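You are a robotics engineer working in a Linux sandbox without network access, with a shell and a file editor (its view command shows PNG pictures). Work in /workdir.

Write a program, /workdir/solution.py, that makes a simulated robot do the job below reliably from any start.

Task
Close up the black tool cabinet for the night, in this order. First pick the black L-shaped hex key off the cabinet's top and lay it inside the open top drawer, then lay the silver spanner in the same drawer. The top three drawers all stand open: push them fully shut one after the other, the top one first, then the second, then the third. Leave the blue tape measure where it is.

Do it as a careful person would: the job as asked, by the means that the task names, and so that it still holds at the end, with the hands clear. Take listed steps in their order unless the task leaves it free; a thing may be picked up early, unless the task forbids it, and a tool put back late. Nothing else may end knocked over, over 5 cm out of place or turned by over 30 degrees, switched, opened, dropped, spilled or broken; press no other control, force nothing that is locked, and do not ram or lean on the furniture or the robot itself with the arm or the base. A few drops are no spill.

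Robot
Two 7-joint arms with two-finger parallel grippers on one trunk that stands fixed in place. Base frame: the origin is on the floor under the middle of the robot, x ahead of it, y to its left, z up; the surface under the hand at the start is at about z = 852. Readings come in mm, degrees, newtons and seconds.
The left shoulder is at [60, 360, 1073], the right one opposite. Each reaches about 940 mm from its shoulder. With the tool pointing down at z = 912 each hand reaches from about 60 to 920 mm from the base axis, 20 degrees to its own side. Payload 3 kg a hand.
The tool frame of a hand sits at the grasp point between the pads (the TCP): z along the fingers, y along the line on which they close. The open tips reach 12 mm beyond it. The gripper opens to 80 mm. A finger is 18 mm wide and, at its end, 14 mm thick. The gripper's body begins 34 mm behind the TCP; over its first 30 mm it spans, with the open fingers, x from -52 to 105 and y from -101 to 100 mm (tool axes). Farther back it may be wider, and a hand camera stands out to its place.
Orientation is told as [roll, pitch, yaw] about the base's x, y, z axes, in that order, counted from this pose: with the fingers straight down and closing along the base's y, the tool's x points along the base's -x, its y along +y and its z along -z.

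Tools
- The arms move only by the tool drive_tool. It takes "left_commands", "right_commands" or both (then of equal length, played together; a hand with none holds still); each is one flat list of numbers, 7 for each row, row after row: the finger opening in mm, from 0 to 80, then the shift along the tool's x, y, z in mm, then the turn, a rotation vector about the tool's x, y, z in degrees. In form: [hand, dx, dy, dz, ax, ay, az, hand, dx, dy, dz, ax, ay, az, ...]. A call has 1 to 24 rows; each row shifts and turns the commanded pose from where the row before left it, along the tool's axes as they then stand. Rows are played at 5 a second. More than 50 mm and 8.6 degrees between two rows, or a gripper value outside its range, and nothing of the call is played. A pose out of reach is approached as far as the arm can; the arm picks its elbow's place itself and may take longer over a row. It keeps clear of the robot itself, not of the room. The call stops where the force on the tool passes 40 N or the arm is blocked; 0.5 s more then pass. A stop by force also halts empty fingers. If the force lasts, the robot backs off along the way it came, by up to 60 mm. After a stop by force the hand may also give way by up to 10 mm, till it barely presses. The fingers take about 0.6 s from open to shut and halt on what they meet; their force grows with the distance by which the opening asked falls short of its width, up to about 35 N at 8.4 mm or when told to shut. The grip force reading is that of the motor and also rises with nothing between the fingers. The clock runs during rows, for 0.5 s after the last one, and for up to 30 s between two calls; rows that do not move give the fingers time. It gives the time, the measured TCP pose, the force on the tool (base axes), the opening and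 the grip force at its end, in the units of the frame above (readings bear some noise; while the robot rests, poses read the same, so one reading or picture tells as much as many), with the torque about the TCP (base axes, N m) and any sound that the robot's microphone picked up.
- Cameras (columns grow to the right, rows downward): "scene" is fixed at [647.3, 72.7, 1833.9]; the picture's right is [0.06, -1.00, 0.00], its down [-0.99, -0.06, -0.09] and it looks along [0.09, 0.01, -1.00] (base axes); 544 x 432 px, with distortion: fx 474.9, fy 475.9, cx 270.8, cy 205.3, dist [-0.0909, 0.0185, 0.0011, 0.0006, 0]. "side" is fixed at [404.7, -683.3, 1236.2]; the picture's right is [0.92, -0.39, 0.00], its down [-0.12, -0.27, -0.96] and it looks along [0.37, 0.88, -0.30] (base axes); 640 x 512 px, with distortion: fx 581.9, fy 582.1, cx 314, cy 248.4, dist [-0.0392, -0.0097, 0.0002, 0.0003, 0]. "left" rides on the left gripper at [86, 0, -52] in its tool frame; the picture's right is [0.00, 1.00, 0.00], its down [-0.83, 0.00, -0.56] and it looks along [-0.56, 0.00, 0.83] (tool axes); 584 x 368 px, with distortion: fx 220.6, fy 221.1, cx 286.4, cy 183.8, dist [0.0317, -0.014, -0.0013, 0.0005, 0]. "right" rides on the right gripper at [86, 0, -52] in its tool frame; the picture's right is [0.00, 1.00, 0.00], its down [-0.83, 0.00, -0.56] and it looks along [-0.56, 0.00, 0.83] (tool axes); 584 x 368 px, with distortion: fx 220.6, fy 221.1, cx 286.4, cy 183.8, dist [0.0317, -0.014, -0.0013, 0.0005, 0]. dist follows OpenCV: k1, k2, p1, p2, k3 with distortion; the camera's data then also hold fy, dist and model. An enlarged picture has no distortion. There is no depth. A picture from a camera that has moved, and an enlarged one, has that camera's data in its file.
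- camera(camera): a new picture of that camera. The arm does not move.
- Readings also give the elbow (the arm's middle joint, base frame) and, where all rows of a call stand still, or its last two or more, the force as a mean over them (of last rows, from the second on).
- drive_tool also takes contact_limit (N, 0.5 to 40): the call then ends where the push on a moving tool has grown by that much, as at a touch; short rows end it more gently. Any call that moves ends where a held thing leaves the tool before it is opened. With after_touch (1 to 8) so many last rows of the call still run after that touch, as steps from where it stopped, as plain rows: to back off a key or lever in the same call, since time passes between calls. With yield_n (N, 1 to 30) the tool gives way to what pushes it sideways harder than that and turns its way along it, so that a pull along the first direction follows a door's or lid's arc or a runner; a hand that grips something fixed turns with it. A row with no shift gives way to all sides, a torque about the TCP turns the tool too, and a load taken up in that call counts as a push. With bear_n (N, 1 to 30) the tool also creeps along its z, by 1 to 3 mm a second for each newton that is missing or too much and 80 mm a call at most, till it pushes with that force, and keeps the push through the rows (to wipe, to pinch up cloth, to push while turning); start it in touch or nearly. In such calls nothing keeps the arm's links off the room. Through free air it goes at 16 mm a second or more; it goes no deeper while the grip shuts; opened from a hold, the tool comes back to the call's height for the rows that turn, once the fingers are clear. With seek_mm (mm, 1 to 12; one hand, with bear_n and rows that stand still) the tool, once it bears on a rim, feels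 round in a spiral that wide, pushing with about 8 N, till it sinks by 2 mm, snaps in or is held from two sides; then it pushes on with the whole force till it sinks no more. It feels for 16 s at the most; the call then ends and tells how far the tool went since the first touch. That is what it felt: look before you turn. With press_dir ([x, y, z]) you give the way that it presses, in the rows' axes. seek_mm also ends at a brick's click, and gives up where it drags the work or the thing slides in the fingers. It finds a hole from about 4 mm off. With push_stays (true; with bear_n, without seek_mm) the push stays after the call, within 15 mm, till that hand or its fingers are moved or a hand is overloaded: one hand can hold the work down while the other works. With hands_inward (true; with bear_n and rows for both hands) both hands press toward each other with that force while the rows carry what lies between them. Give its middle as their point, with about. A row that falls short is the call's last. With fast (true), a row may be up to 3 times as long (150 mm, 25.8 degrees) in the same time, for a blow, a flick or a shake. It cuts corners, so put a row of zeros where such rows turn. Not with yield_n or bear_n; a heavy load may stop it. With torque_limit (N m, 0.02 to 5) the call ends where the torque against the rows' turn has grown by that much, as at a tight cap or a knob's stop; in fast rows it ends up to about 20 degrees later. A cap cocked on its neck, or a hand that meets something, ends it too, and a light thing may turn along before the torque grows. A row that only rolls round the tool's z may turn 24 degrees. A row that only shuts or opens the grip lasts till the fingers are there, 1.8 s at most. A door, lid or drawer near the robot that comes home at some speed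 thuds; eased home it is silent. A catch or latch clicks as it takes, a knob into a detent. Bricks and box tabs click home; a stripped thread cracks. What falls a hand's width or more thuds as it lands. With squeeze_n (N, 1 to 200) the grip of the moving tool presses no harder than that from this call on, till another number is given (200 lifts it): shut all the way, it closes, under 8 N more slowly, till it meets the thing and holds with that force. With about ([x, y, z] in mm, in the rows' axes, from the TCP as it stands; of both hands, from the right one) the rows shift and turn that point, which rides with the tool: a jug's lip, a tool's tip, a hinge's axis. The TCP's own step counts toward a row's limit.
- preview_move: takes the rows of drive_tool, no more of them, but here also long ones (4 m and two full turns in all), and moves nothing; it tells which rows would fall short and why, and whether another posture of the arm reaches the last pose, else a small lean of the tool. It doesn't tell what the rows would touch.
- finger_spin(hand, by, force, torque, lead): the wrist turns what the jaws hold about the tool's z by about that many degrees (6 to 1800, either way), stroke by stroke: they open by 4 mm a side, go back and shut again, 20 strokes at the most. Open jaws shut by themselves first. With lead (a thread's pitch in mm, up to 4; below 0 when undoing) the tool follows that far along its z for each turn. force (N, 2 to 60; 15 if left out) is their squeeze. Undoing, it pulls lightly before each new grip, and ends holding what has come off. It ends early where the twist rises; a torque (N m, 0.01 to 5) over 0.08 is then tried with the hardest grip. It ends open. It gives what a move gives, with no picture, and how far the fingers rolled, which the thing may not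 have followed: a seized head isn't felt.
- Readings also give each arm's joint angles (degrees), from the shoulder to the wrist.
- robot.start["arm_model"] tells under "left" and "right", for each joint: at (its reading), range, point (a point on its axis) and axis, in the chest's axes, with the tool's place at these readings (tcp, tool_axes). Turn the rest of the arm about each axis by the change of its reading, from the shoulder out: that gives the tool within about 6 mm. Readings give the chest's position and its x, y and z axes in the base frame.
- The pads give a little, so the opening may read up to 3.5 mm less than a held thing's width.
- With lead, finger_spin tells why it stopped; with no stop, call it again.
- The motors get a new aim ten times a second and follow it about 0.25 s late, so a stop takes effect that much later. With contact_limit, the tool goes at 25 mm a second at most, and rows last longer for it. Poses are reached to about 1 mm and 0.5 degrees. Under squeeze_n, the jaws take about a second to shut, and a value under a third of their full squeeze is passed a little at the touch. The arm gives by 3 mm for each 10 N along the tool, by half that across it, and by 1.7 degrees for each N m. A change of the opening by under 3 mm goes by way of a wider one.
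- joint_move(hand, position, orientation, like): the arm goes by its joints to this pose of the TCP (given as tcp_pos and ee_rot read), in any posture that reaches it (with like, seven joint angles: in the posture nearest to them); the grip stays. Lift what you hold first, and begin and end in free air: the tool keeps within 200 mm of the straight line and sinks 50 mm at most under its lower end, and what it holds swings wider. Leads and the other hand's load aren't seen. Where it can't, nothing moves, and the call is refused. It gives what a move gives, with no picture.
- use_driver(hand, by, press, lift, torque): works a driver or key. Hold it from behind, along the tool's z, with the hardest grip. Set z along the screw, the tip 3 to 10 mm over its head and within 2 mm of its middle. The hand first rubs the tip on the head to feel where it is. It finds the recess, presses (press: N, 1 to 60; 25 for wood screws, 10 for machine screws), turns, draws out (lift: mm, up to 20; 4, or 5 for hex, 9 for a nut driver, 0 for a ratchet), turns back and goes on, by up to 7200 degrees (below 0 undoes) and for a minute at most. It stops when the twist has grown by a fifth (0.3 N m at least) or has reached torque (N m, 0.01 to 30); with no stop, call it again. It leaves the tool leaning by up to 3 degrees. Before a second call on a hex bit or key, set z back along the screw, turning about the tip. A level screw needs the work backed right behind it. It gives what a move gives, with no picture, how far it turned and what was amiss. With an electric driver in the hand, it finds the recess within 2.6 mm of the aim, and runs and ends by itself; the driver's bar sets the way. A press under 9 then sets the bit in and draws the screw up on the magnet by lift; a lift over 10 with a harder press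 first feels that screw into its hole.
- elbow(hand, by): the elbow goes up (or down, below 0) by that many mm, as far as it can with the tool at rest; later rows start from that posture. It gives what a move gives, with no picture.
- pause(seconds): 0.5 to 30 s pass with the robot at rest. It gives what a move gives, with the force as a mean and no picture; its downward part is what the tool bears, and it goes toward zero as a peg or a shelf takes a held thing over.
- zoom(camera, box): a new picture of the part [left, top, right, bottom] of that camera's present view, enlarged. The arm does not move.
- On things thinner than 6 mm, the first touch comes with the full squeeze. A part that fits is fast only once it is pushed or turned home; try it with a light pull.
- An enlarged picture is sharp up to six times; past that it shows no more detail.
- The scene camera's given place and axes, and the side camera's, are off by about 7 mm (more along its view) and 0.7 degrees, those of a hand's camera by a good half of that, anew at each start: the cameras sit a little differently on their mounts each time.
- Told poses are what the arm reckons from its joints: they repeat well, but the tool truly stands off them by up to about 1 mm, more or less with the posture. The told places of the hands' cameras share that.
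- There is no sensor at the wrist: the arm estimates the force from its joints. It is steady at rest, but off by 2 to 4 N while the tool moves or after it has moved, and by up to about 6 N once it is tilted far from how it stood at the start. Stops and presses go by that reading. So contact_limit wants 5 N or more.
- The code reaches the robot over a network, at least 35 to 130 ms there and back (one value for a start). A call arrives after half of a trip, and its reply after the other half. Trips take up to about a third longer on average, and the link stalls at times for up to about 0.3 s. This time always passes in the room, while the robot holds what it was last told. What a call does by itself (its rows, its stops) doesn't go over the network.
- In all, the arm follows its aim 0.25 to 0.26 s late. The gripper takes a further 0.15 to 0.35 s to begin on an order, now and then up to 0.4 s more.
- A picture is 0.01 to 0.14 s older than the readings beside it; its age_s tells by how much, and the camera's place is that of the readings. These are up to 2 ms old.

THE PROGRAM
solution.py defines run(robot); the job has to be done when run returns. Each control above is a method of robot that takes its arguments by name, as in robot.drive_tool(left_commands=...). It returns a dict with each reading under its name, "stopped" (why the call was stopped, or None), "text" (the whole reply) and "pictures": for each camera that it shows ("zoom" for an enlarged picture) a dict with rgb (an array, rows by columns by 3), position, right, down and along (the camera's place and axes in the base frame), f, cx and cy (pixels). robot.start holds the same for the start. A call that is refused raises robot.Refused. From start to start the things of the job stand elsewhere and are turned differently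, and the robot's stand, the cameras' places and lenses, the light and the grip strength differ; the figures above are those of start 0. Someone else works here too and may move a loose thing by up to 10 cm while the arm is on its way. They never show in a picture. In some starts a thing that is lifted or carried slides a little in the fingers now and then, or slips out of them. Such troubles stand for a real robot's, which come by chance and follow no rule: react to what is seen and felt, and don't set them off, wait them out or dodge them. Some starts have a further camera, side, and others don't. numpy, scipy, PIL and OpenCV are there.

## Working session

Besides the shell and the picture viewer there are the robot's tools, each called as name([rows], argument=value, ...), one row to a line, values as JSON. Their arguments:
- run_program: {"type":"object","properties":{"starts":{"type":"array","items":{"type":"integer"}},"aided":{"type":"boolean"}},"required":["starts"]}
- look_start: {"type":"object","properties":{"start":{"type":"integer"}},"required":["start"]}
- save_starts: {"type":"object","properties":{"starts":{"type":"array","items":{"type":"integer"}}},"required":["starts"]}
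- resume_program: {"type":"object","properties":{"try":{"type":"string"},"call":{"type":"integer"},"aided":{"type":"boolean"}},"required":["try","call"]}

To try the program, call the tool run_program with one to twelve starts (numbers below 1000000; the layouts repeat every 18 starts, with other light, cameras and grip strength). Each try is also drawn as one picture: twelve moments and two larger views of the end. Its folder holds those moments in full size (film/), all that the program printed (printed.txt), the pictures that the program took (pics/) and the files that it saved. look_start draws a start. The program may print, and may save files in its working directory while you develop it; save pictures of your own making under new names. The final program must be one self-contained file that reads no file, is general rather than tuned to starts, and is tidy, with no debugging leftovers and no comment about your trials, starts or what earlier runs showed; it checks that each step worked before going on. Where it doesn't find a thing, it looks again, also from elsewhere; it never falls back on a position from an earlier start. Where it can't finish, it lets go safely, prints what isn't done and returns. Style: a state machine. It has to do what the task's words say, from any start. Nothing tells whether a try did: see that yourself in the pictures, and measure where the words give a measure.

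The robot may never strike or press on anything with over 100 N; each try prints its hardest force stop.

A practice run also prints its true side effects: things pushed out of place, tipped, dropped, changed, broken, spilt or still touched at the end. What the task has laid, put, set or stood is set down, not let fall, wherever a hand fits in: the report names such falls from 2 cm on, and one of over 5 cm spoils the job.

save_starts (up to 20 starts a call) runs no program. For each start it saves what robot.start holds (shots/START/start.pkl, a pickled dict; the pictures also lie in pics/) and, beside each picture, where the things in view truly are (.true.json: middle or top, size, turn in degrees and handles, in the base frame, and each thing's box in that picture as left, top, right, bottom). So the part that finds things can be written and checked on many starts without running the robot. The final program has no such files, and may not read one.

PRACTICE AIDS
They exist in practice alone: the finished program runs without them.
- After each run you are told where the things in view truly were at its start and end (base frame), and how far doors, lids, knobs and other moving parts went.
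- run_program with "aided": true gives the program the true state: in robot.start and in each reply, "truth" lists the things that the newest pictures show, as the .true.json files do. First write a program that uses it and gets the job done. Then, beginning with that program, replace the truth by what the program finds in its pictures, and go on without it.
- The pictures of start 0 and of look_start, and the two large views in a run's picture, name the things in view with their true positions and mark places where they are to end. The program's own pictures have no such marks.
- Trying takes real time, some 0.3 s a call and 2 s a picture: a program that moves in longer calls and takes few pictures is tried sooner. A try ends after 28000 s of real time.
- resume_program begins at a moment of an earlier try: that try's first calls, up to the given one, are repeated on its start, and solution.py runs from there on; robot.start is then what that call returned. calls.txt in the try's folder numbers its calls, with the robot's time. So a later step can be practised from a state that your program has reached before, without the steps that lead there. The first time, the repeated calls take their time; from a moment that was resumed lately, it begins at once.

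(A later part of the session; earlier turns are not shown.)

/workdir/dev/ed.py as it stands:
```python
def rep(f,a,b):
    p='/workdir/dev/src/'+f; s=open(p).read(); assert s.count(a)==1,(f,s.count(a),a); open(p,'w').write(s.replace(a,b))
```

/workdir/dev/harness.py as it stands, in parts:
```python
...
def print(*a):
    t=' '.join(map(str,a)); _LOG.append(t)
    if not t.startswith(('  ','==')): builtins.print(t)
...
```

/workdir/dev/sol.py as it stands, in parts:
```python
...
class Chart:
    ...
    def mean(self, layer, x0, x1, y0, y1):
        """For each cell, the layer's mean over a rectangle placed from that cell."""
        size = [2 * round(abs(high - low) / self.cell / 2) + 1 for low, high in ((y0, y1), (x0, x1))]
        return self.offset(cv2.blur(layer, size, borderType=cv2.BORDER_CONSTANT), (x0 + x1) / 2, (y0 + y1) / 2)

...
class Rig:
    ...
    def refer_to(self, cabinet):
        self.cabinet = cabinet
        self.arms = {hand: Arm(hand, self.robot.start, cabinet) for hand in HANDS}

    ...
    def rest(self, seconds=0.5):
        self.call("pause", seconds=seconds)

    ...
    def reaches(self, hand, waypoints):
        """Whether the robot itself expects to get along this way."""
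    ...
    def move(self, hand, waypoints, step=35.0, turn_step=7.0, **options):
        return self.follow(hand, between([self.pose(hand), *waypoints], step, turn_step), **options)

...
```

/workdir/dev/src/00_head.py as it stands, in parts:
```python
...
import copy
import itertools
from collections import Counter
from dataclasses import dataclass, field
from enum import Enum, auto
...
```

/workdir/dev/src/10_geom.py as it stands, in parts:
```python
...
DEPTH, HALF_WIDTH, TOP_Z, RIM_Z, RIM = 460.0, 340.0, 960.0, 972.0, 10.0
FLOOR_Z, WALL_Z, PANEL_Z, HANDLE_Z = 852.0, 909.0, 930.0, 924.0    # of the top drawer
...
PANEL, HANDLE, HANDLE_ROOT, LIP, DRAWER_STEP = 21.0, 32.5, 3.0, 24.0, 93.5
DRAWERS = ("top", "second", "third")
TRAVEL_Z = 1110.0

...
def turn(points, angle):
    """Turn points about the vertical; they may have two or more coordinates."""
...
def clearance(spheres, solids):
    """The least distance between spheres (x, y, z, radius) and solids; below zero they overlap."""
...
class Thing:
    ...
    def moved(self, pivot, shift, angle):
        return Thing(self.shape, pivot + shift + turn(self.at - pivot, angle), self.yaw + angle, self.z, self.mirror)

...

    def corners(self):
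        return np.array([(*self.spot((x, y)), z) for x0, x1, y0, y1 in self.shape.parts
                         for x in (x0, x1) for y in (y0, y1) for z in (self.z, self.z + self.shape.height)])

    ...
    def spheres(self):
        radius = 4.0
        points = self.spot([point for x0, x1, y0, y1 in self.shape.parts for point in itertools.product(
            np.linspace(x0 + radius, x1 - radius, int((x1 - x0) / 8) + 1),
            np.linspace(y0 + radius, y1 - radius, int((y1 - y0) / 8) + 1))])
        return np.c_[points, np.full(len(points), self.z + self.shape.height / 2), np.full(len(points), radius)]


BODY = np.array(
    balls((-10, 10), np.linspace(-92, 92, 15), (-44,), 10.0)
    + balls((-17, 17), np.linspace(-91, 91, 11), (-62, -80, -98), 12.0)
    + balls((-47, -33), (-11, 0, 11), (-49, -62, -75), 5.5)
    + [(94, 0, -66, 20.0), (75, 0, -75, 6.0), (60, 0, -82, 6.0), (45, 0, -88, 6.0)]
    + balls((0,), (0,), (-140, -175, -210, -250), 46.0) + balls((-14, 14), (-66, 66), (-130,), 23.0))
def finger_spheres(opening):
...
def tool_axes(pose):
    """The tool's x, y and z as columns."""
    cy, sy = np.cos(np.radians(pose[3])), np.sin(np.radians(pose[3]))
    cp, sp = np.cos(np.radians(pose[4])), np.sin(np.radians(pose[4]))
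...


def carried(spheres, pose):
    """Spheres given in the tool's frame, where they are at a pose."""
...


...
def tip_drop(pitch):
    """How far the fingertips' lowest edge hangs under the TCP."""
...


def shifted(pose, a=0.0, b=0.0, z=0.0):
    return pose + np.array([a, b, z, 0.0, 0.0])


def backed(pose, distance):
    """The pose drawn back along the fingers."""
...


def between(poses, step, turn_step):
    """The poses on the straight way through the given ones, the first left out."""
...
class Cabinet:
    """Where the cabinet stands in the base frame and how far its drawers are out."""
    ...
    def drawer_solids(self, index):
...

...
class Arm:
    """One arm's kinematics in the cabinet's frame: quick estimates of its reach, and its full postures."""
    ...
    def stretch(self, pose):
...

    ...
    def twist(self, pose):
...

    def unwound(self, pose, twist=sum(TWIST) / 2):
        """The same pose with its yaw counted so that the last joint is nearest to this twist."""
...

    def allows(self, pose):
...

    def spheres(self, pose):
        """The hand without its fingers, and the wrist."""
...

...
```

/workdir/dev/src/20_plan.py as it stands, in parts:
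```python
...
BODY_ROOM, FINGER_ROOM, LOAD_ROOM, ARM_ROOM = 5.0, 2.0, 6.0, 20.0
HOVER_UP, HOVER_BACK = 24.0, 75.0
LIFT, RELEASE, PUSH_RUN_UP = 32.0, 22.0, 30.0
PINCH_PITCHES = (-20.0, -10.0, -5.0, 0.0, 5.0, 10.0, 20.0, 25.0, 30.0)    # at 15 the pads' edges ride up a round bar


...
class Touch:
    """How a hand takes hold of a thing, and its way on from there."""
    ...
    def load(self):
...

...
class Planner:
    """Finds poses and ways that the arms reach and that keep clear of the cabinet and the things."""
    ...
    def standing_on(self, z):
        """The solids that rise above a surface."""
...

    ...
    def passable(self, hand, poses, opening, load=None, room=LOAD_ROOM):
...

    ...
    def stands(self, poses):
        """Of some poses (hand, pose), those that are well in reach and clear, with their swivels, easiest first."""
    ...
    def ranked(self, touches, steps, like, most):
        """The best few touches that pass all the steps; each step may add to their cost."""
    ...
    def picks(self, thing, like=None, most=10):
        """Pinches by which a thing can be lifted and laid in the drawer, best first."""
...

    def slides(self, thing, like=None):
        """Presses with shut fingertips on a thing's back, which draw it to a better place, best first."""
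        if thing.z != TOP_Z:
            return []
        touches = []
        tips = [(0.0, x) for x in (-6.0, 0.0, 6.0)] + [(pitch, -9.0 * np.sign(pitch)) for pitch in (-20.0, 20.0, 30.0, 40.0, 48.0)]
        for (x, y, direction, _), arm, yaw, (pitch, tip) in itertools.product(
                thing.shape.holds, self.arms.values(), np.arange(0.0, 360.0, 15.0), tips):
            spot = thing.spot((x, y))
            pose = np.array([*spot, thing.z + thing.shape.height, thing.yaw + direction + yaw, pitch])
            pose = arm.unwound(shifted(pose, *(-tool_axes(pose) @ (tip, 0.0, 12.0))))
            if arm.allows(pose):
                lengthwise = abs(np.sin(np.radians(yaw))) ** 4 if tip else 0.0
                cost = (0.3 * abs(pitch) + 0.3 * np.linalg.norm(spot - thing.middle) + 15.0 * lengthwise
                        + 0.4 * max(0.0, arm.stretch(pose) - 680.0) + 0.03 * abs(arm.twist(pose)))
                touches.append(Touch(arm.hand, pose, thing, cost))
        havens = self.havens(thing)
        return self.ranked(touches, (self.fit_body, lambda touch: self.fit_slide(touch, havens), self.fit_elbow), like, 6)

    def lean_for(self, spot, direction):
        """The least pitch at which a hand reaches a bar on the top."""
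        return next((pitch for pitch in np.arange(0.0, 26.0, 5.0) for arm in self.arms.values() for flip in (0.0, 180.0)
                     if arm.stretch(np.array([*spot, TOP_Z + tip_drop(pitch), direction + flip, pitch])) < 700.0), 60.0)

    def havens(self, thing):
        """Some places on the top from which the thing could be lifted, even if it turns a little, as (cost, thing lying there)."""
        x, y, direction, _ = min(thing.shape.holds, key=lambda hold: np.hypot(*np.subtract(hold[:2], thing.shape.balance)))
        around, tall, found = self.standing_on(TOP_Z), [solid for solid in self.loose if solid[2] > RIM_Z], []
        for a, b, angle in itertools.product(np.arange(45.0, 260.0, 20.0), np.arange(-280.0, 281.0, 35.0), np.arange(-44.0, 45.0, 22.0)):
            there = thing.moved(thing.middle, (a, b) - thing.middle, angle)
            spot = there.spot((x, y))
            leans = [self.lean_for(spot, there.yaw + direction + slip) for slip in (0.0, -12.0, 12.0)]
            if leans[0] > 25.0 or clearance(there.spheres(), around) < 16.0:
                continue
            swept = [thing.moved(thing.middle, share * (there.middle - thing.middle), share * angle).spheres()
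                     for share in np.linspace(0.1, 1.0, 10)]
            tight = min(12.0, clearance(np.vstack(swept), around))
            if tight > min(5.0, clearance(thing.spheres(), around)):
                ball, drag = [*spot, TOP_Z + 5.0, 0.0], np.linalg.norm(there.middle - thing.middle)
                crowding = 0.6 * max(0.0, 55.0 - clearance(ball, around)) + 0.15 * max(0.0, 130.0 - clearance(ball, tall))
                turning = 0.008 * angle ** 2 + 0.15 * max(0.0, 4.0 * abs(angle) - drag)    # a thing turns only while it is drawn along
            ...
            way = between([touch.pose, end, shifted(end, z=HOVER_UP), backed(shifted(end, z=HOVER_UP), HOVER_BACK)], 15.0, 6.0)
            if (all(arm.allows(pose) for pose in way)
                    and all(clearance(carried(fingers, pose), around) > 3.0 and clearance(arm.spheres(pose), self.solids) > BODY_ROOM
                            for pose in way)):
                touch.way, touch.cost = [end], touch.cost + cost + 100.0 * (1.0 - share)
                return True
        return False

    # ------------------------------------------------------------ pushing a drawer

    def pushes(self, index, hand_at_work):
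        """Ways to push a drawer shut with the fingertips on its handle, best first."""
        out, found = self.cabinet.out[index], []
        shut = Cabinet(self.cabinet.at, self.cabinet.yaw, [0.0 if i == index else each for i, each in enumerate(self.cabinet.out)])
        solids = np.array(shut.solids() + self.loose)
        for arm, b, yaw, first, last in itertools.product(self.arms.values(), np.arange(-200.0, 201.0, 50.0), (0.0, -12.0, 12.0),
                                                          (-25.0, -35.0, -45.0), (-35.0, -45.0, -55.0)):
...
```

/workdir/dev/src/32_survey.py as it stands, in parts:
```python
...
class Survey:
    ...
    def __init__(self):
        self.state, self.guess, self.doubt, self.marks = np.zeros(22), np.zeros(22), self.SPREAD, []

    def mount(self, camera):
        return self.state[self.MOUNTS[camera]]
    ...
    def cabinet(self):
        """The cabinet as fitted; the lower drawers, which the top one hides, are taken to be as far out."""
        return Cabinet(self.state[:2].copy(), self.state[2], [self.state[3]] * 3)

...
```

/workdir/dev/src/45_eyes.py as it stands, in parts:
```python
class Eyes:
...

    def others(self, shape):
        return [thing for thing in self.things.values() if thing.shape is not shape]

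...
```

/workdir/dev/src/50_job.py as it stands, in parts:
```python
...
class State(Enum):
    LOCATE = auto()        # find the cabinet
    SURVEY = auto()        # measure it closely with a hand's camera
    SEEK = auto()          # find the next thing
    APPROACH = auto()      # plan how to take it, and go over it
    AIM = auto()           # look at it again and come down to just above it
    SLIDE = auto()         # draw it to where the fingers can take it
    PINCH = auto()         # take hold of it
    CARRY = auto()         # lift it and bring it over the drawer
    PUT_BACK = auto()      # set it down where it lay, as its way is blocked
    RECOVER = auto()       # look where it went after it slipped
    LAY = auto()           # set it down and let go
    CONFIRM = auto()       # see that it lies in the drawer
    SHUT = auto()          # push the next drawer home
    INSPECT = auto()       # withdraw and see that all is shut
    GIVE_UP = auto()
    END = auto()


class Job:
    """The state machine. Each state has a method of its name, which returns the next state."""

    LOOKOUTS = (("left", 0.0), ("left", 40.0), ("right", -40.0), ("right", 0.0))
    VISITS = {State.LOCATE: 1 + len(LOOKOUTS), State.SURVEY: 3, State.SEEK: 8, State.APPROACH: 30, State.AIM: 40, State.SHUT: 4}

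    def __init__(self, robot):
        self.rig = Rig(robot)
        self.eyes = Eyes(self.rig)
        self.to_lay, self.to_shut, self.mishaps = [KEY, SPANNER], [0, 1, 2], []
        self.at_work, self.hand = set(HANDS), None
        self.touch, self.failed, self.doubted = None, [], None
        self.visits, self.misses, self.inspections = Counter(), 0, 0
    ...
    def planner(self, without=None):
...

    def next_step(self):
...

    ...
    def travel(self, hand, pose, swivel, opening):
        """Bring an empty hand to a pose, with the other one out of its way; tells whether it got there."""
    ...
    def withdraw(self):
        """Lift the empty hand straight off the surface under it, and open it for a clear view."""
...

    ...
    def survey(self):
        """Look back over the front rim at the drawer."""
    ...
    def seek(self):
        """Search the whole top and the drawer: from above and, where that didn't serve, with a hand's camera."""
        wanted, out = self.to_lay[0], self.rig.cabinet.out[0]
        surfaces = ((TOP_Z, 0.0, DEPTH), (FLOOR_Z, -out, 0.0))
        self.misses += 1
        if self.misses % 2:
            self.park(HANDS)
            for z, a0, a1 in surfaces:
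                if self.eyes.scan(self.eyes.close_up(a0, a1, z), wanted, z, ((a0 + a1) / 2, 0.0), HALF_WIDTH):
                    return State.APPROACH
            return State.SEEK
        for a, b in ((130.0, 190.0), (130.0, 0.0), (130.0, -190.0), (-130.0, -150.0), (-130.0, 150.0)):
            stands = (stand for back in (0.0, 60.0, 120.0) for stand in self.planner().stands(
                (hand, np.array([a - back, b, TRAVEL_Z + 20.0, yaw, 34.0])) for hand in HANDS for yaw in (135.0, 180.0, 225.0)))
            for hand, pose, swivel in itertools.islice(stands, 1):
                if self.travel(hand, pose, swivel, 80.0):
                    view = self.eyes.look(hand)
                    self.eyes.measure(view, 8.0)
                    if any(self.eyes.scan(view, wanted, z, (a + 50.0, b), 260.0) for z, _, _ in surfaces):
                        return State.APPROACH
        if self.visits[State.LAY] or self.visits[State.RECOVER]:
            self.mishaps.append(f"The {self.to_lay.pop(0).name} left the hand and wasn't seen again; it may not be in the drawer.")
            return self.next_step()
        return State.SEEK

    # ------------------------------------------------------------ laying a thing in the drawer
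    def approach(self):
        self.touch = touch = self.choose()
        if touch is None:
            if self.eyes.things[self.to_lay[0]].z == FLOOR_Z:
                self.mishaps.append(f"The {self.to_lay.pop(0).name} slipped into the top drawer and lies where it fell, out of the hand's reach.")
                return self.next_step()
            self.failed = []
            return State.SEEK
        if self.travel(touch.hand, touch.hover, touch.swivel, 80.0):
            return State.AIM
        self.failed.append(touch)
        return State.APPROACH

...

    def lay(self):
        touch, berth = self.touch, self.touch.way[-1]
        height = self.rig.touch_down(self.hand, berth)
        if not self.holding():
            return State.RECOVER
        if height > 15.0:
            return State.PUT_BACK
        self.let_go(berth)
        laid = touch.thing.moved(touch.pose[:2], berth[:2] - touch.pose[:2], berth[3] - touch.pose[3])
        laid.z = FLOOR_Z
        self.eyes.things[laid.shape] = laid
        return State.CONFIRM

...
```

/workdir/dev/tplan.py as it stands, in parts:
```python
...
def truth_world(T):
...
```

View /workdir/runs/016_start57/film.png

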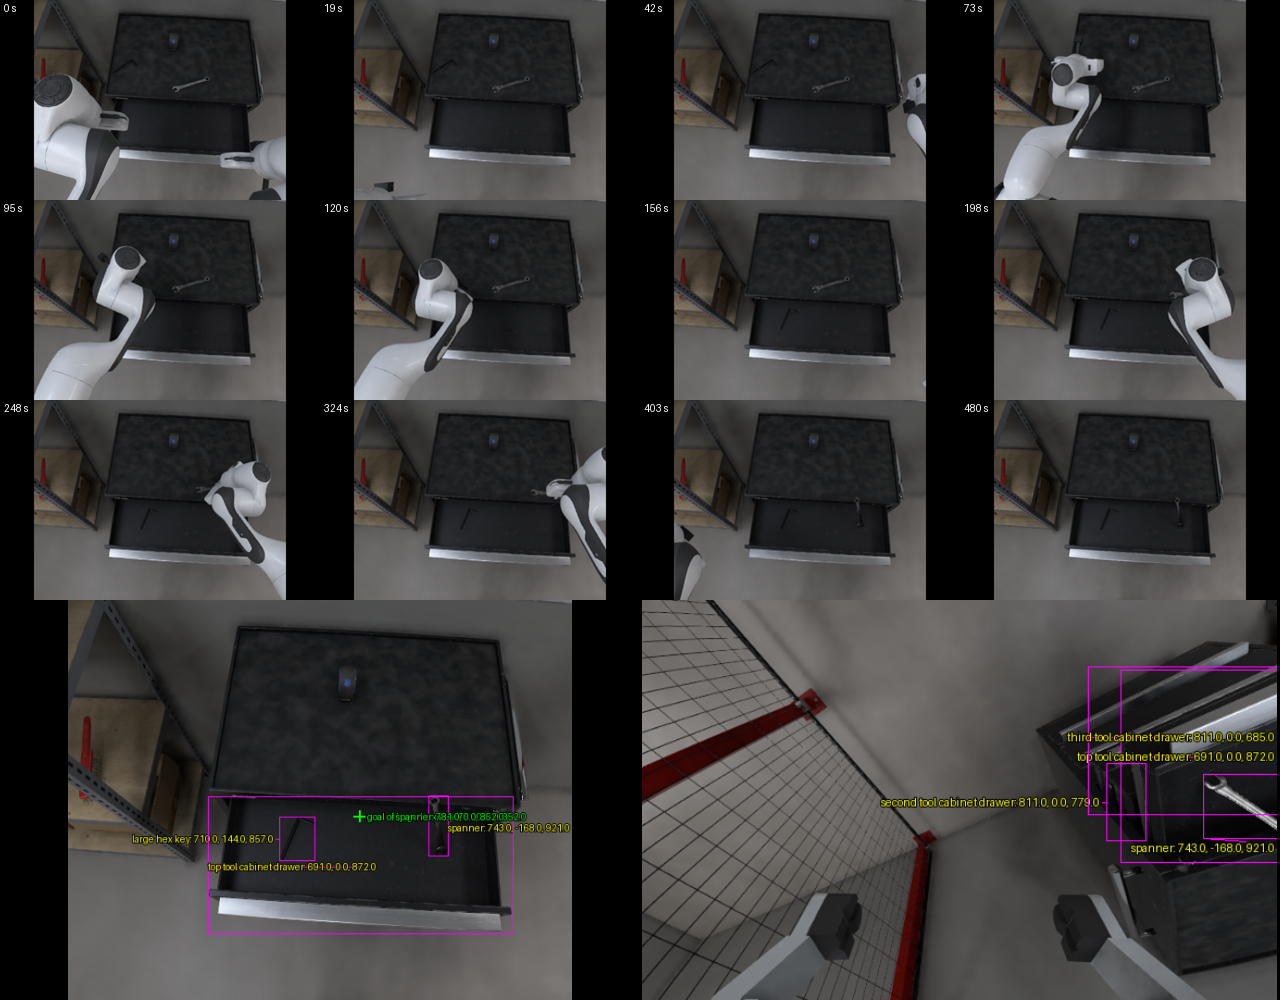

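```bash
cd /workdir/dev; cp -r src src_v15; python3 - <<'EOF'
from ed import rep
s=open('src/20_plan.py').read()
a=s.index('    def slides(self, thing, like=None):'); b=s.index('    # ------------------------------------------------------------ pushing a drawer')
s=s[:a]+'''    def slides(self, thing, like=None):
        """Presses with shut fingertips on a thing's back, which draw it to a better place, best first."""
        touches = []
        for (x, y, direction, _), arm, yaw, (pitch, tip) in itertools.product(
                thing.shape.holds, self.arms.values(), np.arange(0.0, 360.0, 15.0), PRESSES):
            spot = thing.spot((x, y))
            pose = np.array([*spot, thing.z + thing.shape.height, thing.yaw + direction + yaw, pitch])
            pose = arm.unwound(shifted(pose, *(-tool_axes(pose) @ (tip, 0.0, 12.0))))
            if arm.allows(pose):
                lengthwise = abs(np.sin(np.radians(yaw))) ** 4 if tip else 0.0
                cost = (0.3 * abs(pitch) + 0.2 * np.linalg.norm(spot - thing.middle) + 15.0 * lengthwise
                        + 0.4 * max(0.0, arm.stretch(pose) - 680.0) + 0.03 * abs(arm.twist(pose)))
                touches.append(Touch(arm.hand, pose, thing, cost))
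        havens = self.havens(thing)
        steps = self.fit_body, lambda touch: self.fit_slide(touch, havens), self.fit_elbow
        return self.ranked(touches, steps, like, 6) if havens else []

    def lean_for(self, upright):
        """The least pitch at which a hand reaches a pinch."""
        return next((pitch for pitch in np.arange(0.0, 26.0, 5.0) for arm in self.arms.values() for flip in (0.0, 180.0)
                     if arm.stretch(upright + (0.0, 0.0, 0.0, flip, pitch)) < 700.0), 60.0)

    def havens(self, thing):
        """Some places from which the thing could be lifted, even if it turns a little, as (cost, thing lying there)."""
        x, y, direction, _ = min(thing.shape.holds, key=lambda hold: math.dist(hold[:2], thing.shape.balance))
        around, spots = self.standing_on(thing.z), thing.spot([hold[:2] for hold in thing.shape.holds])
        tall, found = [solid for solid in self.loose if solid[2] > RIM_Z], []
        depths = np.arange(45.0, 260.0, 20.0) if thing.z == TOP_Z else np.arange(-60.0, 60.0 - self.cabinet.out[0], -15.0)
        for a, b, angle in itertools.product(depths, np.arange(-280.0, 281.0, 35.0), np.arange(-66.0, 67.0, 22.0)):
            there = thing.moved(thing.middle, (a, b) - thing.middle, angle)
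            pinch = np.array([*there.spot((x, y)), thing.z + tip_drop(0.0), there.yaw + direction, 0.0])
            leans = [self.lean_for(pinch + (0.0, 0.0, 0.0, slip, 0.0)) for slip in (0.0, -12.0, 12.0)]
            if leans[0] > 25.0 or clearance(there.spheres(), around) < 16.0:
                continue
            room = max(clearance(carried(BODY, pinch + (0.0, 0.0, 0.0, flip, 0.0)), around) for flip in (0.0, 180.0))
            swept = [thing.moved(thing.middle, share * (there.middle - thing.middle), share * angle).spheres()
                     for share in np.linspace(0.1, 1.0, 10)]
            tight = min(12.0, clearance(np.vstack(swept), around))
            if room > BODY_ROOM and tight > min(5.0, clearance(thing.spheres(), around)):
                ball = [*pinch[:2], thing.z + 5.0, 0.0]
                cost = (0.6 * np.mean(leans) + 0.03 * math.dist(there.middle, thing.middle) + 0.006 * angle ** 2
                        + 0.6 * max(0.0, 55.0 - clearance(ball, around)) + 0.15 * max(0.0, 130.0 - clearance(ball, tall))
                        + max(0.0, 18.0 - room) + 12.0 - tight)
                found.append((cost + 0.5 * thing.strays(there, spots).min(), cost, there))
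        best = sorted(found, key=lambda each: each[0])[:24]
        return list(itertools.islice(((cost, there) for _, cost, there in best if self.picks(there, most=1)), 8))

    def fit_slide(self, touch, havens):
        """Give a press its way to the best haven that it reaches, else a part of such a way."""
        arm, thing, fingers = self.arms[touch.hand], touch.thing, finger_spheres(0.0)
        around = self.standing_on(thing.z)
        if clearance(np.vstack([carried(fingers, pose) for pose in touch.approach]), around) < 3.0:
            return False
        spot = touch.pose[:2] + 12.0 * tool_axes(touch.pose)[:2, 2]
        havens = sorted(((cost + 0.5 * thing.strays(there, spot), there) for cost, there in havens), key=lambda each: each[0])
        for share, (cost, there) in itertools.product((1.0, 0.6, 0.3), havens):
            shift, angle = share * (there.middle - thing.middle), share * (there.yaw - thing.yaw)
            end = touch.pose + (0.0, 0.0, 0.0, angle, 0.0)
            end[:2] = thing.middle + shift + turn(touch.pose[:2] - thing.middle, angle)
            above = shifted(end, z=HOVER_UP)
            way = between([touch.pose, end, above, backed(above, HOVER_BACK)], 15.0, 6.0)
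            if (all(arm.allows(pose) for pose in way)
                    and all(clearance(carried(fingers, pose), around) > 3.0 for pose in way)
                    and all(clearance(arm.spheres(pose), self.solids) > BODY_ROOM for pose in way)):
                touch.way, touch.cost = [end], touch.cost + cost + 100.0 * (1.0 - share)
                return True
        return False

'''+s[b:]
s=s.replace('# ------------------------------------------------------------ pushing a drawer','# ------------------------------------------------------------ moving a drawer')
s+='''    def pull(self):
        """The easiest way to draw the top drawer out further with the fingertips behind its front, or None.

        Gives (hand, poses from above to the end, swivel). The drawer stays clear of the robot and in reach for a push.
        """
        out = self.cabinet.out[0]
        columns = [(*arm.shoulder[:2], HANDLE_Z, 90.0) for arm in self.arms.values()]
        for wider in np.arange(min(out + 80.0, RUNNER), out + 24.0, -14.0):
            cabinet = Cabinet(self.cabinet.at, self.cabinet.yaw, [wider, *self.cabinet.out[1:]])
            if clearance(columns, cabinet.drawer_solids(0)) < 0.0 or not Planner(cabinet, self.arms, []).pushes(0, None):
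                continue
            ends = ((hand, np.array([PANEL + 9.0 - wider, b, PANEL_Z + 80.0, 0.0, 0.0]))
                    for hand in HANDS for b in np.arange(-200.0, 201.0, 50.0))
            for hand, end, _ in self.stands(ends):
                above = shifted(end, a=wider - out + 14.0)
                poses = [above, shifted(above, z=-88.0), shifted(end, z=-88.0)]
                elbow = self.passable(hand, poses[:2], 0.0) and self.arms[hand].allows(poses[2]) and self.elbow(hand, poses)
                if elbow:
                    return hand, poses, elbow[0]
        return None

'''
open('src/20_plan.py','w').write(s)
rep('20_plan.py','''# at 15 the pads' edges ride up a round bar
''','''# near 15 the pads' edges wedge on a thin bar
PRESSES = ((0.0, -6.0), (0.0, 0.0), (0.0, 6.0), (-20.0, 9.0),              # a pitch, and the tool's x of the tip's contact
           (20.0, -9.0), (30.0, -9.0), (40.0, -9.0), (48.0, -9.0))
''')
rep('00_head.py','import itertools\n','import itertools\nimport math\n')
rep('10_geom.py','''DRAWERS = ("top", "second", "third")
''','''RUNNER = 360.0                           # how far a drawer may be drawn out
DRAWERS = ("top", "second", "third")
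''')
rep('10_geom.py','''    def corners(self):
''','''    def strays(self, there, spots):
        """By what angle the thing, which trails behind a pressed spot, fails to turn as it should on its way there."""
        angle, levers = there.yaw - self.yaw, spots - self.middle
        drags = there.middle + turn(levers, angle) - spots
        spread = np.mean([(x - self.shape.balance[0]) ** 2 for x in np.linspace(*self.shape.parts[0][:2])])
        trailing = (turn(levers, angle / 2 + 90.0) * drags).sum(axis=-1) / ((levers ** 2).sum(axis=-1) + 1.5 * spread)
        return np.abs(angle - np.degrees(trailing))

    def corners(self):
''')
rep('32_survey.py','''self.SPREAD, []
''','''self.SPREAD, []
        self.drawn = 0.0                  # how far the top drawer was drawn out since it was measured
''')
rep('32_survey.py','[self.state[3]] * 3)','[self.state[3] + self.drawn, self.state[3], self.state[3]])')
rep('45_eyes.py','''    def others(self, shape):''','''    def note_pull(self, distance):
        """The top drawer has come out by so much more, with what lies in it."""
        self.survey.drawn += distance
        self.rig.refer_to(self.survey.cabinet())
        for thing in self.things.values():
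            if thing.z == FLOOR_Z:
                thing.at = thing.at - (distance, 0.0)

    def others(self, shape):''')
rep('50_job.py','''    LAY = auto() ''','''    WIDEN = auto()         # draw the drawer out further, so that what fell in comes to lie flat, in sight and in reach
    LAY = auto() ''')
rep('50_job.py','''        if self.visits[State.LAY] or self.visits[State.RECOVER]:
            self.mishaps.append(f"The {self.to_lay.pop(0).name} left the hand and wasn't seen again; it may not be in the drawer.")
            return self.next_step()
        return State.SEEK
''','''        self.eyes.things.pop(wanted, None)
        return State.WIDEN if self.visits[State.LAY] or self.visits[State.RECOVER] else State.SEEK
''')
rep('50_job.py','''            if self.eyes.things[self.to_lay[0]].z == FLOOR_Z:
                self.mishaps.append(f"The {self.to_lay.pop(0).name} slipped into the top drawer and lies where it fell, out of the hand's reach.")
                return self.next_step()
            self.failed = []
            return State.SEEK
''','''            self.failed = []
            return State.WIDEN if self.eyes.things[self.to_lay[0]].z == FLOOR_Z else State.SEEK
''')
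rep('50_job.py','''    def lay(self):''','''    def widen(self):
        pull = self.visits[State.WIDEN] < 4 and self.planner().pull()
        if not pull:
            shape = self.to_lay.pop(0)
            where = "lies in the drawer as it fell" if shape in self.eyes.things else "wasn't seen again"
            self.mishaps.append(f"The {shape.name} left the hand and {where}.")
            return self.next_step()
        hand, (above, behind, end), swivel = pull
        if self.travel(hand, above, swivel, 0.0) and self.rig.reaches(hand, [behind, end]):
            if not self.rig.move(hand, [behind], step=5.0, contact_limit=8.0):
                self.rig.move(hand, [end], step=4.0, contact_limit=22.0)
                self.rig.rest()
                pose = self.rig.pose(hand)
                self.eyes.note_pull(max(0.0, PANEL + 9.0 - pose[0] - self.rig.cabinet.out[0]))
                self.rig.move(hand, [shifted(pose, a=12.0)], step=6.0)
            self.withdraw()
        self.misses = 0
        return State.SEEK

    def lay(self):''')
rep('50_job.py','State.SEEK: 8,','State.SEEK: 14,')
EOF
./build.sh; cat > tfl.py <<'EOF'
from tplan import *
for s in map(int,sys.argv[1:]):
    d,T=load(s); cab,th=truth_world(T); arms={h:Arm(h,d,cab) for h in HANDS}; line=f'{s} '
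    for k in range(3):
        t0=time.time(); p=Planner(cab,arms,[]).pull()
        if not p: break
        cab.out[0]=PANEL+9-p[1][-1][0]; line+=f'| {p[0]} b{p[1][0][1]:.0f} out {cab.out[0]:.0f} {time.time()-t0:.1f}s '
    print(line)
EOF
python3 tfl.py $(seq 0 17); python3 tplan.py 3 0 13 | grep -v push
```

```text
0 | right b-150 out 300 0.3s | right b-200 out 360 0.2s 
1 | right b50 out 300 0.4s | right b100 out 360 0.5s 
2 | left b-50 out 300 0.4s | left b-100 out 360 0.4s 
3 | right b50 out 300 0.4s | right b100 out 360 0.4s 
4 | right b150 out 300 0.5s | left b-200 out 360 0.5s 
5 | left b200 out 258 0.4s 
6 | right b-100 out 300 0.5s | right b150 out 360 0.3s 
7 | left b100 out 300 0.5s | left b-150 out 360 0.3s 
8 | right b0 out 300 0.5s | right b-200 out 360 0.3s 
9 | right b150 out 300 0.4s | left b-200 out 360 0.4s 
10 | left b-50 out 300 0.4s | left b-100 out 360 0.5s 
11 | right b150 out 300 0.4s | left b-200 out 360 0.4s 
12 | left b-50 out 300 0.4s | left b-100 out 360 0.4s 
13 | right b100 out 300 0.4s | right b150 out 360 0.4s 
14 | right b150 out 300 0.4s | left b-200 out 360 0.4s 
15 | left b50 out 300 0.4s | left b0 out 360 0.5s 
16 | right b100 out 300 0.6s | right b150 out 360 0.4s 
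17 | left b100 out 300 0.5s | left b-150 out 360 0.3s 
3 hex key 0.0s 2.5s SLIDE left pose [162.0, 265.0, 984.0, -182.0, 40.0] sw 0.0 open 0.0 cost 42 -> [91.0, 247.0, 984.0, -182.0, 40.0] n1 [7, 55, -1, 62, -5, 23, -172]
3 spanner 0.0s 2.3s SLIDE right pose [72.0, -26.0, 984.0, 172.0, 40.0] sw 0.0 open 0.0 cost 53 -> [44.0, -199.0, 984.0, 150.0, 40.0] n1 [29, 50, -6, 67, -31, 33, -124]
0 hex key 0.9s 0.0s pick left pose [119.0, 226.0, 972.0, 6.0, 0.0] sw 30.0 open 35.0 cost 14 -> [-70.0, 160.0, 864.0, 12.0, 0.0] n3 [46, 27, -45, 106, 23, 56, 42]
0 spanner 0.0s 2.6s SLIDE left pose [163.0, -25.0, 984.0, -198.0, 40.0] sw 0.0 open 0.0 cost 42 -> [103.0, 69.0, 984.0, -198.0, 40.0] n1 [21, 54, -6, 59, -35, 43, -114]
13 hex key 0.0s 2.8s SLIDE left pose [235.0, 117.0, 984.0, -162.0, 40.0] sw 0.0 open 0.0 cost 44 -> [55.0, 19.0, 984.0, -162.0, 40.0] n1 [18, 55, -5, 59, -30, 36, -126]
13 spanner 1.4s 0.0s pick right pose [110.0, -161.0, 973.0, 12.0, -5.0] sw 0.0 open 39.0 cost 18 -> [-93.0, -160.0, 865.0, 42.0, -5.0] n3 [19, 44, 0, 69, -1, 62, 7]
```

```bash
cd /workdir/dev; ls; wc -l src/*.py; cat build.sh mkdev.sh; cat harness.py
```

```text
brief.sh
build.sh
cases.py
common.py
ed.py
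exp1.py
fails0.pkl
fails1.pkl
harness.py
kp.py
m1.png
m2.png
mkdev.sh
mlib.py
mont.py
mounts.pkl
mounts2.pkl
moves.py
mv0.txt
mv1.txt
o0.txt
o1.txt
o2.txt
plot.py
rect.py
rect2.py
rect3.py
rl.py
show.py
sol.py
sp.py
src
src_v15
summ.py
t1.py
t2.py
t3.py
t4.py
t5.py
t6.py
t7.py
t8.py
t9.py
tdbg.py
tdbg2.py
tdims.py
tdims2.py
tfail.py
tfail2.py
tfind.py
tfl.py
tgrip.py
tgrip2.py
tk.py
tm.py
tmove.py
tpark.py
tpatch.py
tplan.py
tprof.py
tsee.py
tsl.py
tstand.py
ttape.py
ttape2.py
   18 src/00_head.py
  324 src/10_geom.py
  383 src/20_plan.py
  146 src/30_view.py
  148 src/32_survey.py
  153 src/34_things.py
  121 src/40_rig.py
   66 src/45_eyes.py
  375 src/50_job.py
 1734 total
#!/bin/bash
cd /workdir/dev; cat src/*.py > sol.py
#!/bin/bash
# mkdev.sh [inject words] [seed] [range]
cd /workdir/dev; ./build.sh; (cat sol.py; echo; echo "_INJECT='$1'; _SEED=${2:-0}; _RANGE=(${3:-5,50})"; cat harness.py) > ../solution.py; python3 -c "import ast;ast.parse(open('/workdir/solution.py').read())"


# ======== development harness
import pickle, time, traceback, builtins
_LOG=[]
def print(*a):
    t=' '.join(map(str,a)); _LOG.append(t)
    if not t.startswith(('  ','==')): builtins.print(t)
def _truth_world(T):
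    t=T['top tool cabinet drawer']; yaw=T['top tool cabinet drawer inside']['yaw']+90; a=turn((1.,0),yaw)
    o=(np.array(t['handles'][0][:2])+a*t['now']+np.array(t['centre'][:2])+a*(t['now']-163)+np.array(T['top tool cabinet drawer inside']['top'][:2])+a*(t['now']-253))/3
    return Cabinet(o+31*a,yaw,[220.,100.,100.])
_NAMES={KEY:('large hex key',(50,18)),SPANNER:('spanner',(0,0)),TAPE:('tape measure',(0,0))}
def _f(v,n=1): return '['+' '.join(f'{x:.{n}f}' for x in v)+']'
class _Log:
    def __init__(s,robot):
        s.r=robot; s.start=robot.start; s.Refused=robot.Refused; s.T={}; s.pics=[]; s.tag=''; s.now=dict(robot.start); s.up(robot.start); s.n=0; s.job=None
        s.cab=_truth_world(s.T) if s.T else None
    def up(s,r):
        for t in r.get('truth',[]): s.T[t['name']]=t
    def __getattr__(s,name):
        def f(**k):
            s.n+=1
            try: r=getattr(s.r,name)(**k)
            except s.Refused as e: print(f'  #{s.n} REFUSED {name} {e}'); raise
            s.up(r); s.now.update({a:b for a,b in r.items() if a not in('pictures','truth')})
            for c,p in r.get('pictures',{}).items():
                j=s.job
                s.pics.append(dict(tag=s.tag,cam=k.get('camera'),pic=p,now={a:b for a,b in s.now.items() if a not in('pictures','truth','arm_model')},T=dict(s.T),seen=[t['name'] for t in r.get('truth',[])],
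                    state=j.eyes.survey.state.copy(),out=list(j.rig.cabinet.out),things={t.shape.name:(t.at,t.yaw,t.z,t.mirror) for t in j.eyes.things.values()}))
                print(f'  #{s.n} pic{len(s.pics)-1} {name} {k.get("camera")}')
            if name in('drive_tool','joint_move'):
                h=k.get('hand') or ('left' if 'left_commands' in k else 'right'); j=s.job; j.rig.now.update(r)
                extra=[l for l in r['text'].split('\n') if not l.startswith(('left','right','t:','chest','stop'))]
                print(f"  #{s.n} t{r['t']:.0f} {h[0]} {'J' if name=='joint_move' else len(k[h+'_commands'])//7} p{_f(j.rig.pose(h))} F{_f(j.rig.force(h),0)} g{r[h+'_finger_gap']} q{_f(r[h+'_joint angles'],0)}",
                      ('dq'+_f(np.array(r[h+'_joint angles'])-k['like'],0)) if 'like' in k else '',(r['stopped'] or '').split(';')[0].replace('the force on the tool changed by as much as was asked','CONTACT').replace('(the readings are from after the stop)',''),extra or '')
            if name=='preview_move' and 'every row' not in r['text']: print('  preview',r['text'])
            return r
        return f
def _terr(L,job,t):
    if t is None: return 'None'
    s=f'{t.shape.name} s{t.score:.1f} {_f(t.at,0)} {t.yaw:.0f} z{t.z:.0f}'
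    n,off=_NAMES[t.shape]
    if n in L.T:
        r=L.T[n]; c=job.rig.cabinet; y=r['yaw']-c.yaw; r=Thing(t.shape,c.from_base(r['centre'])[:2]-turn(off,y),y)
        s+=f' err{_f(turn(t.middle-r.middle,-r.yaw))} {wrap(t.yaw-r.yaw):.1f}'
    return s
def run(robot):
    L=_Log(robot); job=L.job=Job(L)
    for st in State:
        if st is State.END: continue
        def wrapped(m=getattr(job,st.name.lower()),st=st):
            L.tag=st.name; print(f'== {st.name} t{L.now["t"]:.0f} call{L.n}'); return m()
        setattr(job,st.name.lower(),wrapped)
    m=job.eyes.measure
    def measure(*a,**k):
        m(*a,**k); c=job.rig.cabinet; S=job.eyes.survey
        print('  CAB',_f([*L.cab.from_base([*c.at,0])[:2],c.yaw-L.cab.yaw,c.out[0]-220]) if L.cab else _f([*c.at,c.yaw,c.out[0]]),'doubt',_f(S.doubt[:4]),[len(x[1]) for x in S.marks[-2:]],_f(S.mount(a[0].camera)))
    job.eyes.measure=measure
    sc=search_cabinet
    def _sc(v): r=sc(v); print(f'  SEARCH {r[0]:.1f}'); return r
    globals().update(search_cabinet=_sc)
    for stc in STENCILS.values():
        def find(*a,f=stc.find): r=f(*a); print('  FIND',_terr(L,job,r)); return r
        def has_left(*a,f=stc.has_left): r=f(*a); print('  HAS_LEFT',r,_terr(L,job,a[2])); return r
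        stc.find=find; stc.has_left=has_left
    ft,mo=find_tape,measure_opening
    def _ft(*a): r=ft(*a); print('  FIND',_terr(L,job,r)); return r
    def _mo(*a): r=mo(*a); print('  OPENING',a[2],r); return r
    globals().update(find_tape=_ft,measure_opening=_mo)
    ch=job.choose
    def choose(like=None):
        t0=time.time(); g=ch(like)
        print('  PLAN',g and f"{'pick' if g.width else 'SLIDE'} {g.hand} {_f(g.pose,0)} sw{g.swivel} open{g.opening} cost{g.cost:.0f} -> {_f(g.way[-1],0)} n{len(g.way)} {time.time()-t0:.1f}s"); return g
    job.choose=choose
    pp=Planner.pushes
    def pushes(*a):
        r=pp(*a); print('  PUSH',r and f'{r[0].hand} {r[0].pitches} cost{r[0].cost:.0f} sw{r[0].swivel}',r and _f(r[0].pose(0.))); return r
    Planner.pushes=pushes
    td=job.rig.touch_down
    def touch_down(h,p): r=td(h,p); print(f'  TOUCH {r:.1f} F{_f(job.rig.force(h))}'); return r
    job.rig.touch_down=touch_down
    rng=np.random.default_rng(int(sum(robot.start['left_tcp_pos'])*10)+_SEED); done=set()
    if 'rim' in _INJECT:
        gl=job.glide
        def glide(hand,way,swivel):
            if L.tag=='CARRY' and job.touch.thing.shape not in done and job.touch.thing.z==TOP_Z:
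                t=job.touch; done.add(t.thing.shape); a=rng.uniform(*_RANGE)
                for p in between([job.rig.pose(hand),*way],3.,3.):
                    th=t.thing.moved(t.pose[:2],p[:2]-t.pose[:2],p[3]-t.pose[3])
                    if th.middle[0]<a: break
                gl(hand,[p],swivel); job.rig.rest(); print(f'  DROP at {_f(th.middle)} yaw {wrap(th.yaw):.0f}'); job.rig.grip(hand,t.width+14); job.rig.rest(); job.rig.grip(hand,0.); job.rig.rest(); return 'slipped'
            return gl(hand,way,swivel)
        job.glide=glide
    if 'locate' in _INJECT:
        def _sc2(v):
            r=_sc(v)
            return (0.,r[1]) if v.camera=='scene' or (v.camera=='left' and skip) else r
        skip=rng.random()<.4; globals().update(search_cabinet=_sc2)
    if 'far' in _INJECT:
        slid=set(); sl=job.slide; ch2=job.choose
        def slide(): slid.add(job.to_lay[0]); return sl()
        def choose2(like=None):
            if job.to_lay[0] in slid: return ch2(like)
            th=job.eyes.things[job.to_lay[0]]; P=job.planner(without=th.shape); fb=P.fit_body
            P.fit_body=lambda t: (t.width or (t.pose[4]==48 and np.linalg.norm(t.pose[:2]-th.middle)>(55 if th.shape is SPANNER else 28))) and fb(t)
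            hv=P.havens; P.havens=lambda t: [h for h in hv(t.moved(t.middle,np.array([-40.,0]),0.)) if np.linalg.norm(h[1].middle-t.middle)>30]
            g=(like and P.slides(th,like)) or P.slides(th)
            if not g: slid.add(job.to_lay[0]); return ch2(like)
            g=g[0]; print('  PLAN forced',g.hand,_f(g.pose,0),'->',_f(g.way[0],0),_f(th.middle,0),f'{th.yaw:.0f}'); return g
        job.slide=slide; job.choose=choose2
    if 'putback' in _INJECT:
        gl2=job.glide
        def glide2(hand,way,swivel):
            if L.tag=='CARRY' and job.touch.thing.shape not in done:
                done.add(job.touch.thing.shape); ps=between([job.rig.pose(hand),*way],10.,5.); gl2(hand,[ps[int(rng.uniform(.1,.99)*len(ps))]],swivel)
                if job.touch.thing.shape is SPANNER: raise ValueError('injected')
                return 'blocked'
            return gl2(hand,way,swivel)
        job.glide=glide2
    if 'noshut' in _INJECT:
        def shut(): print('== STOP'); job.park(HANDS); job.eyes.close_up(-220.,DEPTH,TOP_Z); return State.END
        job.shut=shut
    try: job.run()
    except Exception: print(traceback.format_exc())
    finally:
        open('log.txt','w').write('\n'.join(_LOG)); builtins.print(' '.join(l.split()[1][:4] for l in _LOG if l.startswith('==')))
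        pickle.dump(dict(start={a:b for a,b in robot.start.items() if a!='pictures'},pics=L.pics),open('pics.pkl','wb'))
```

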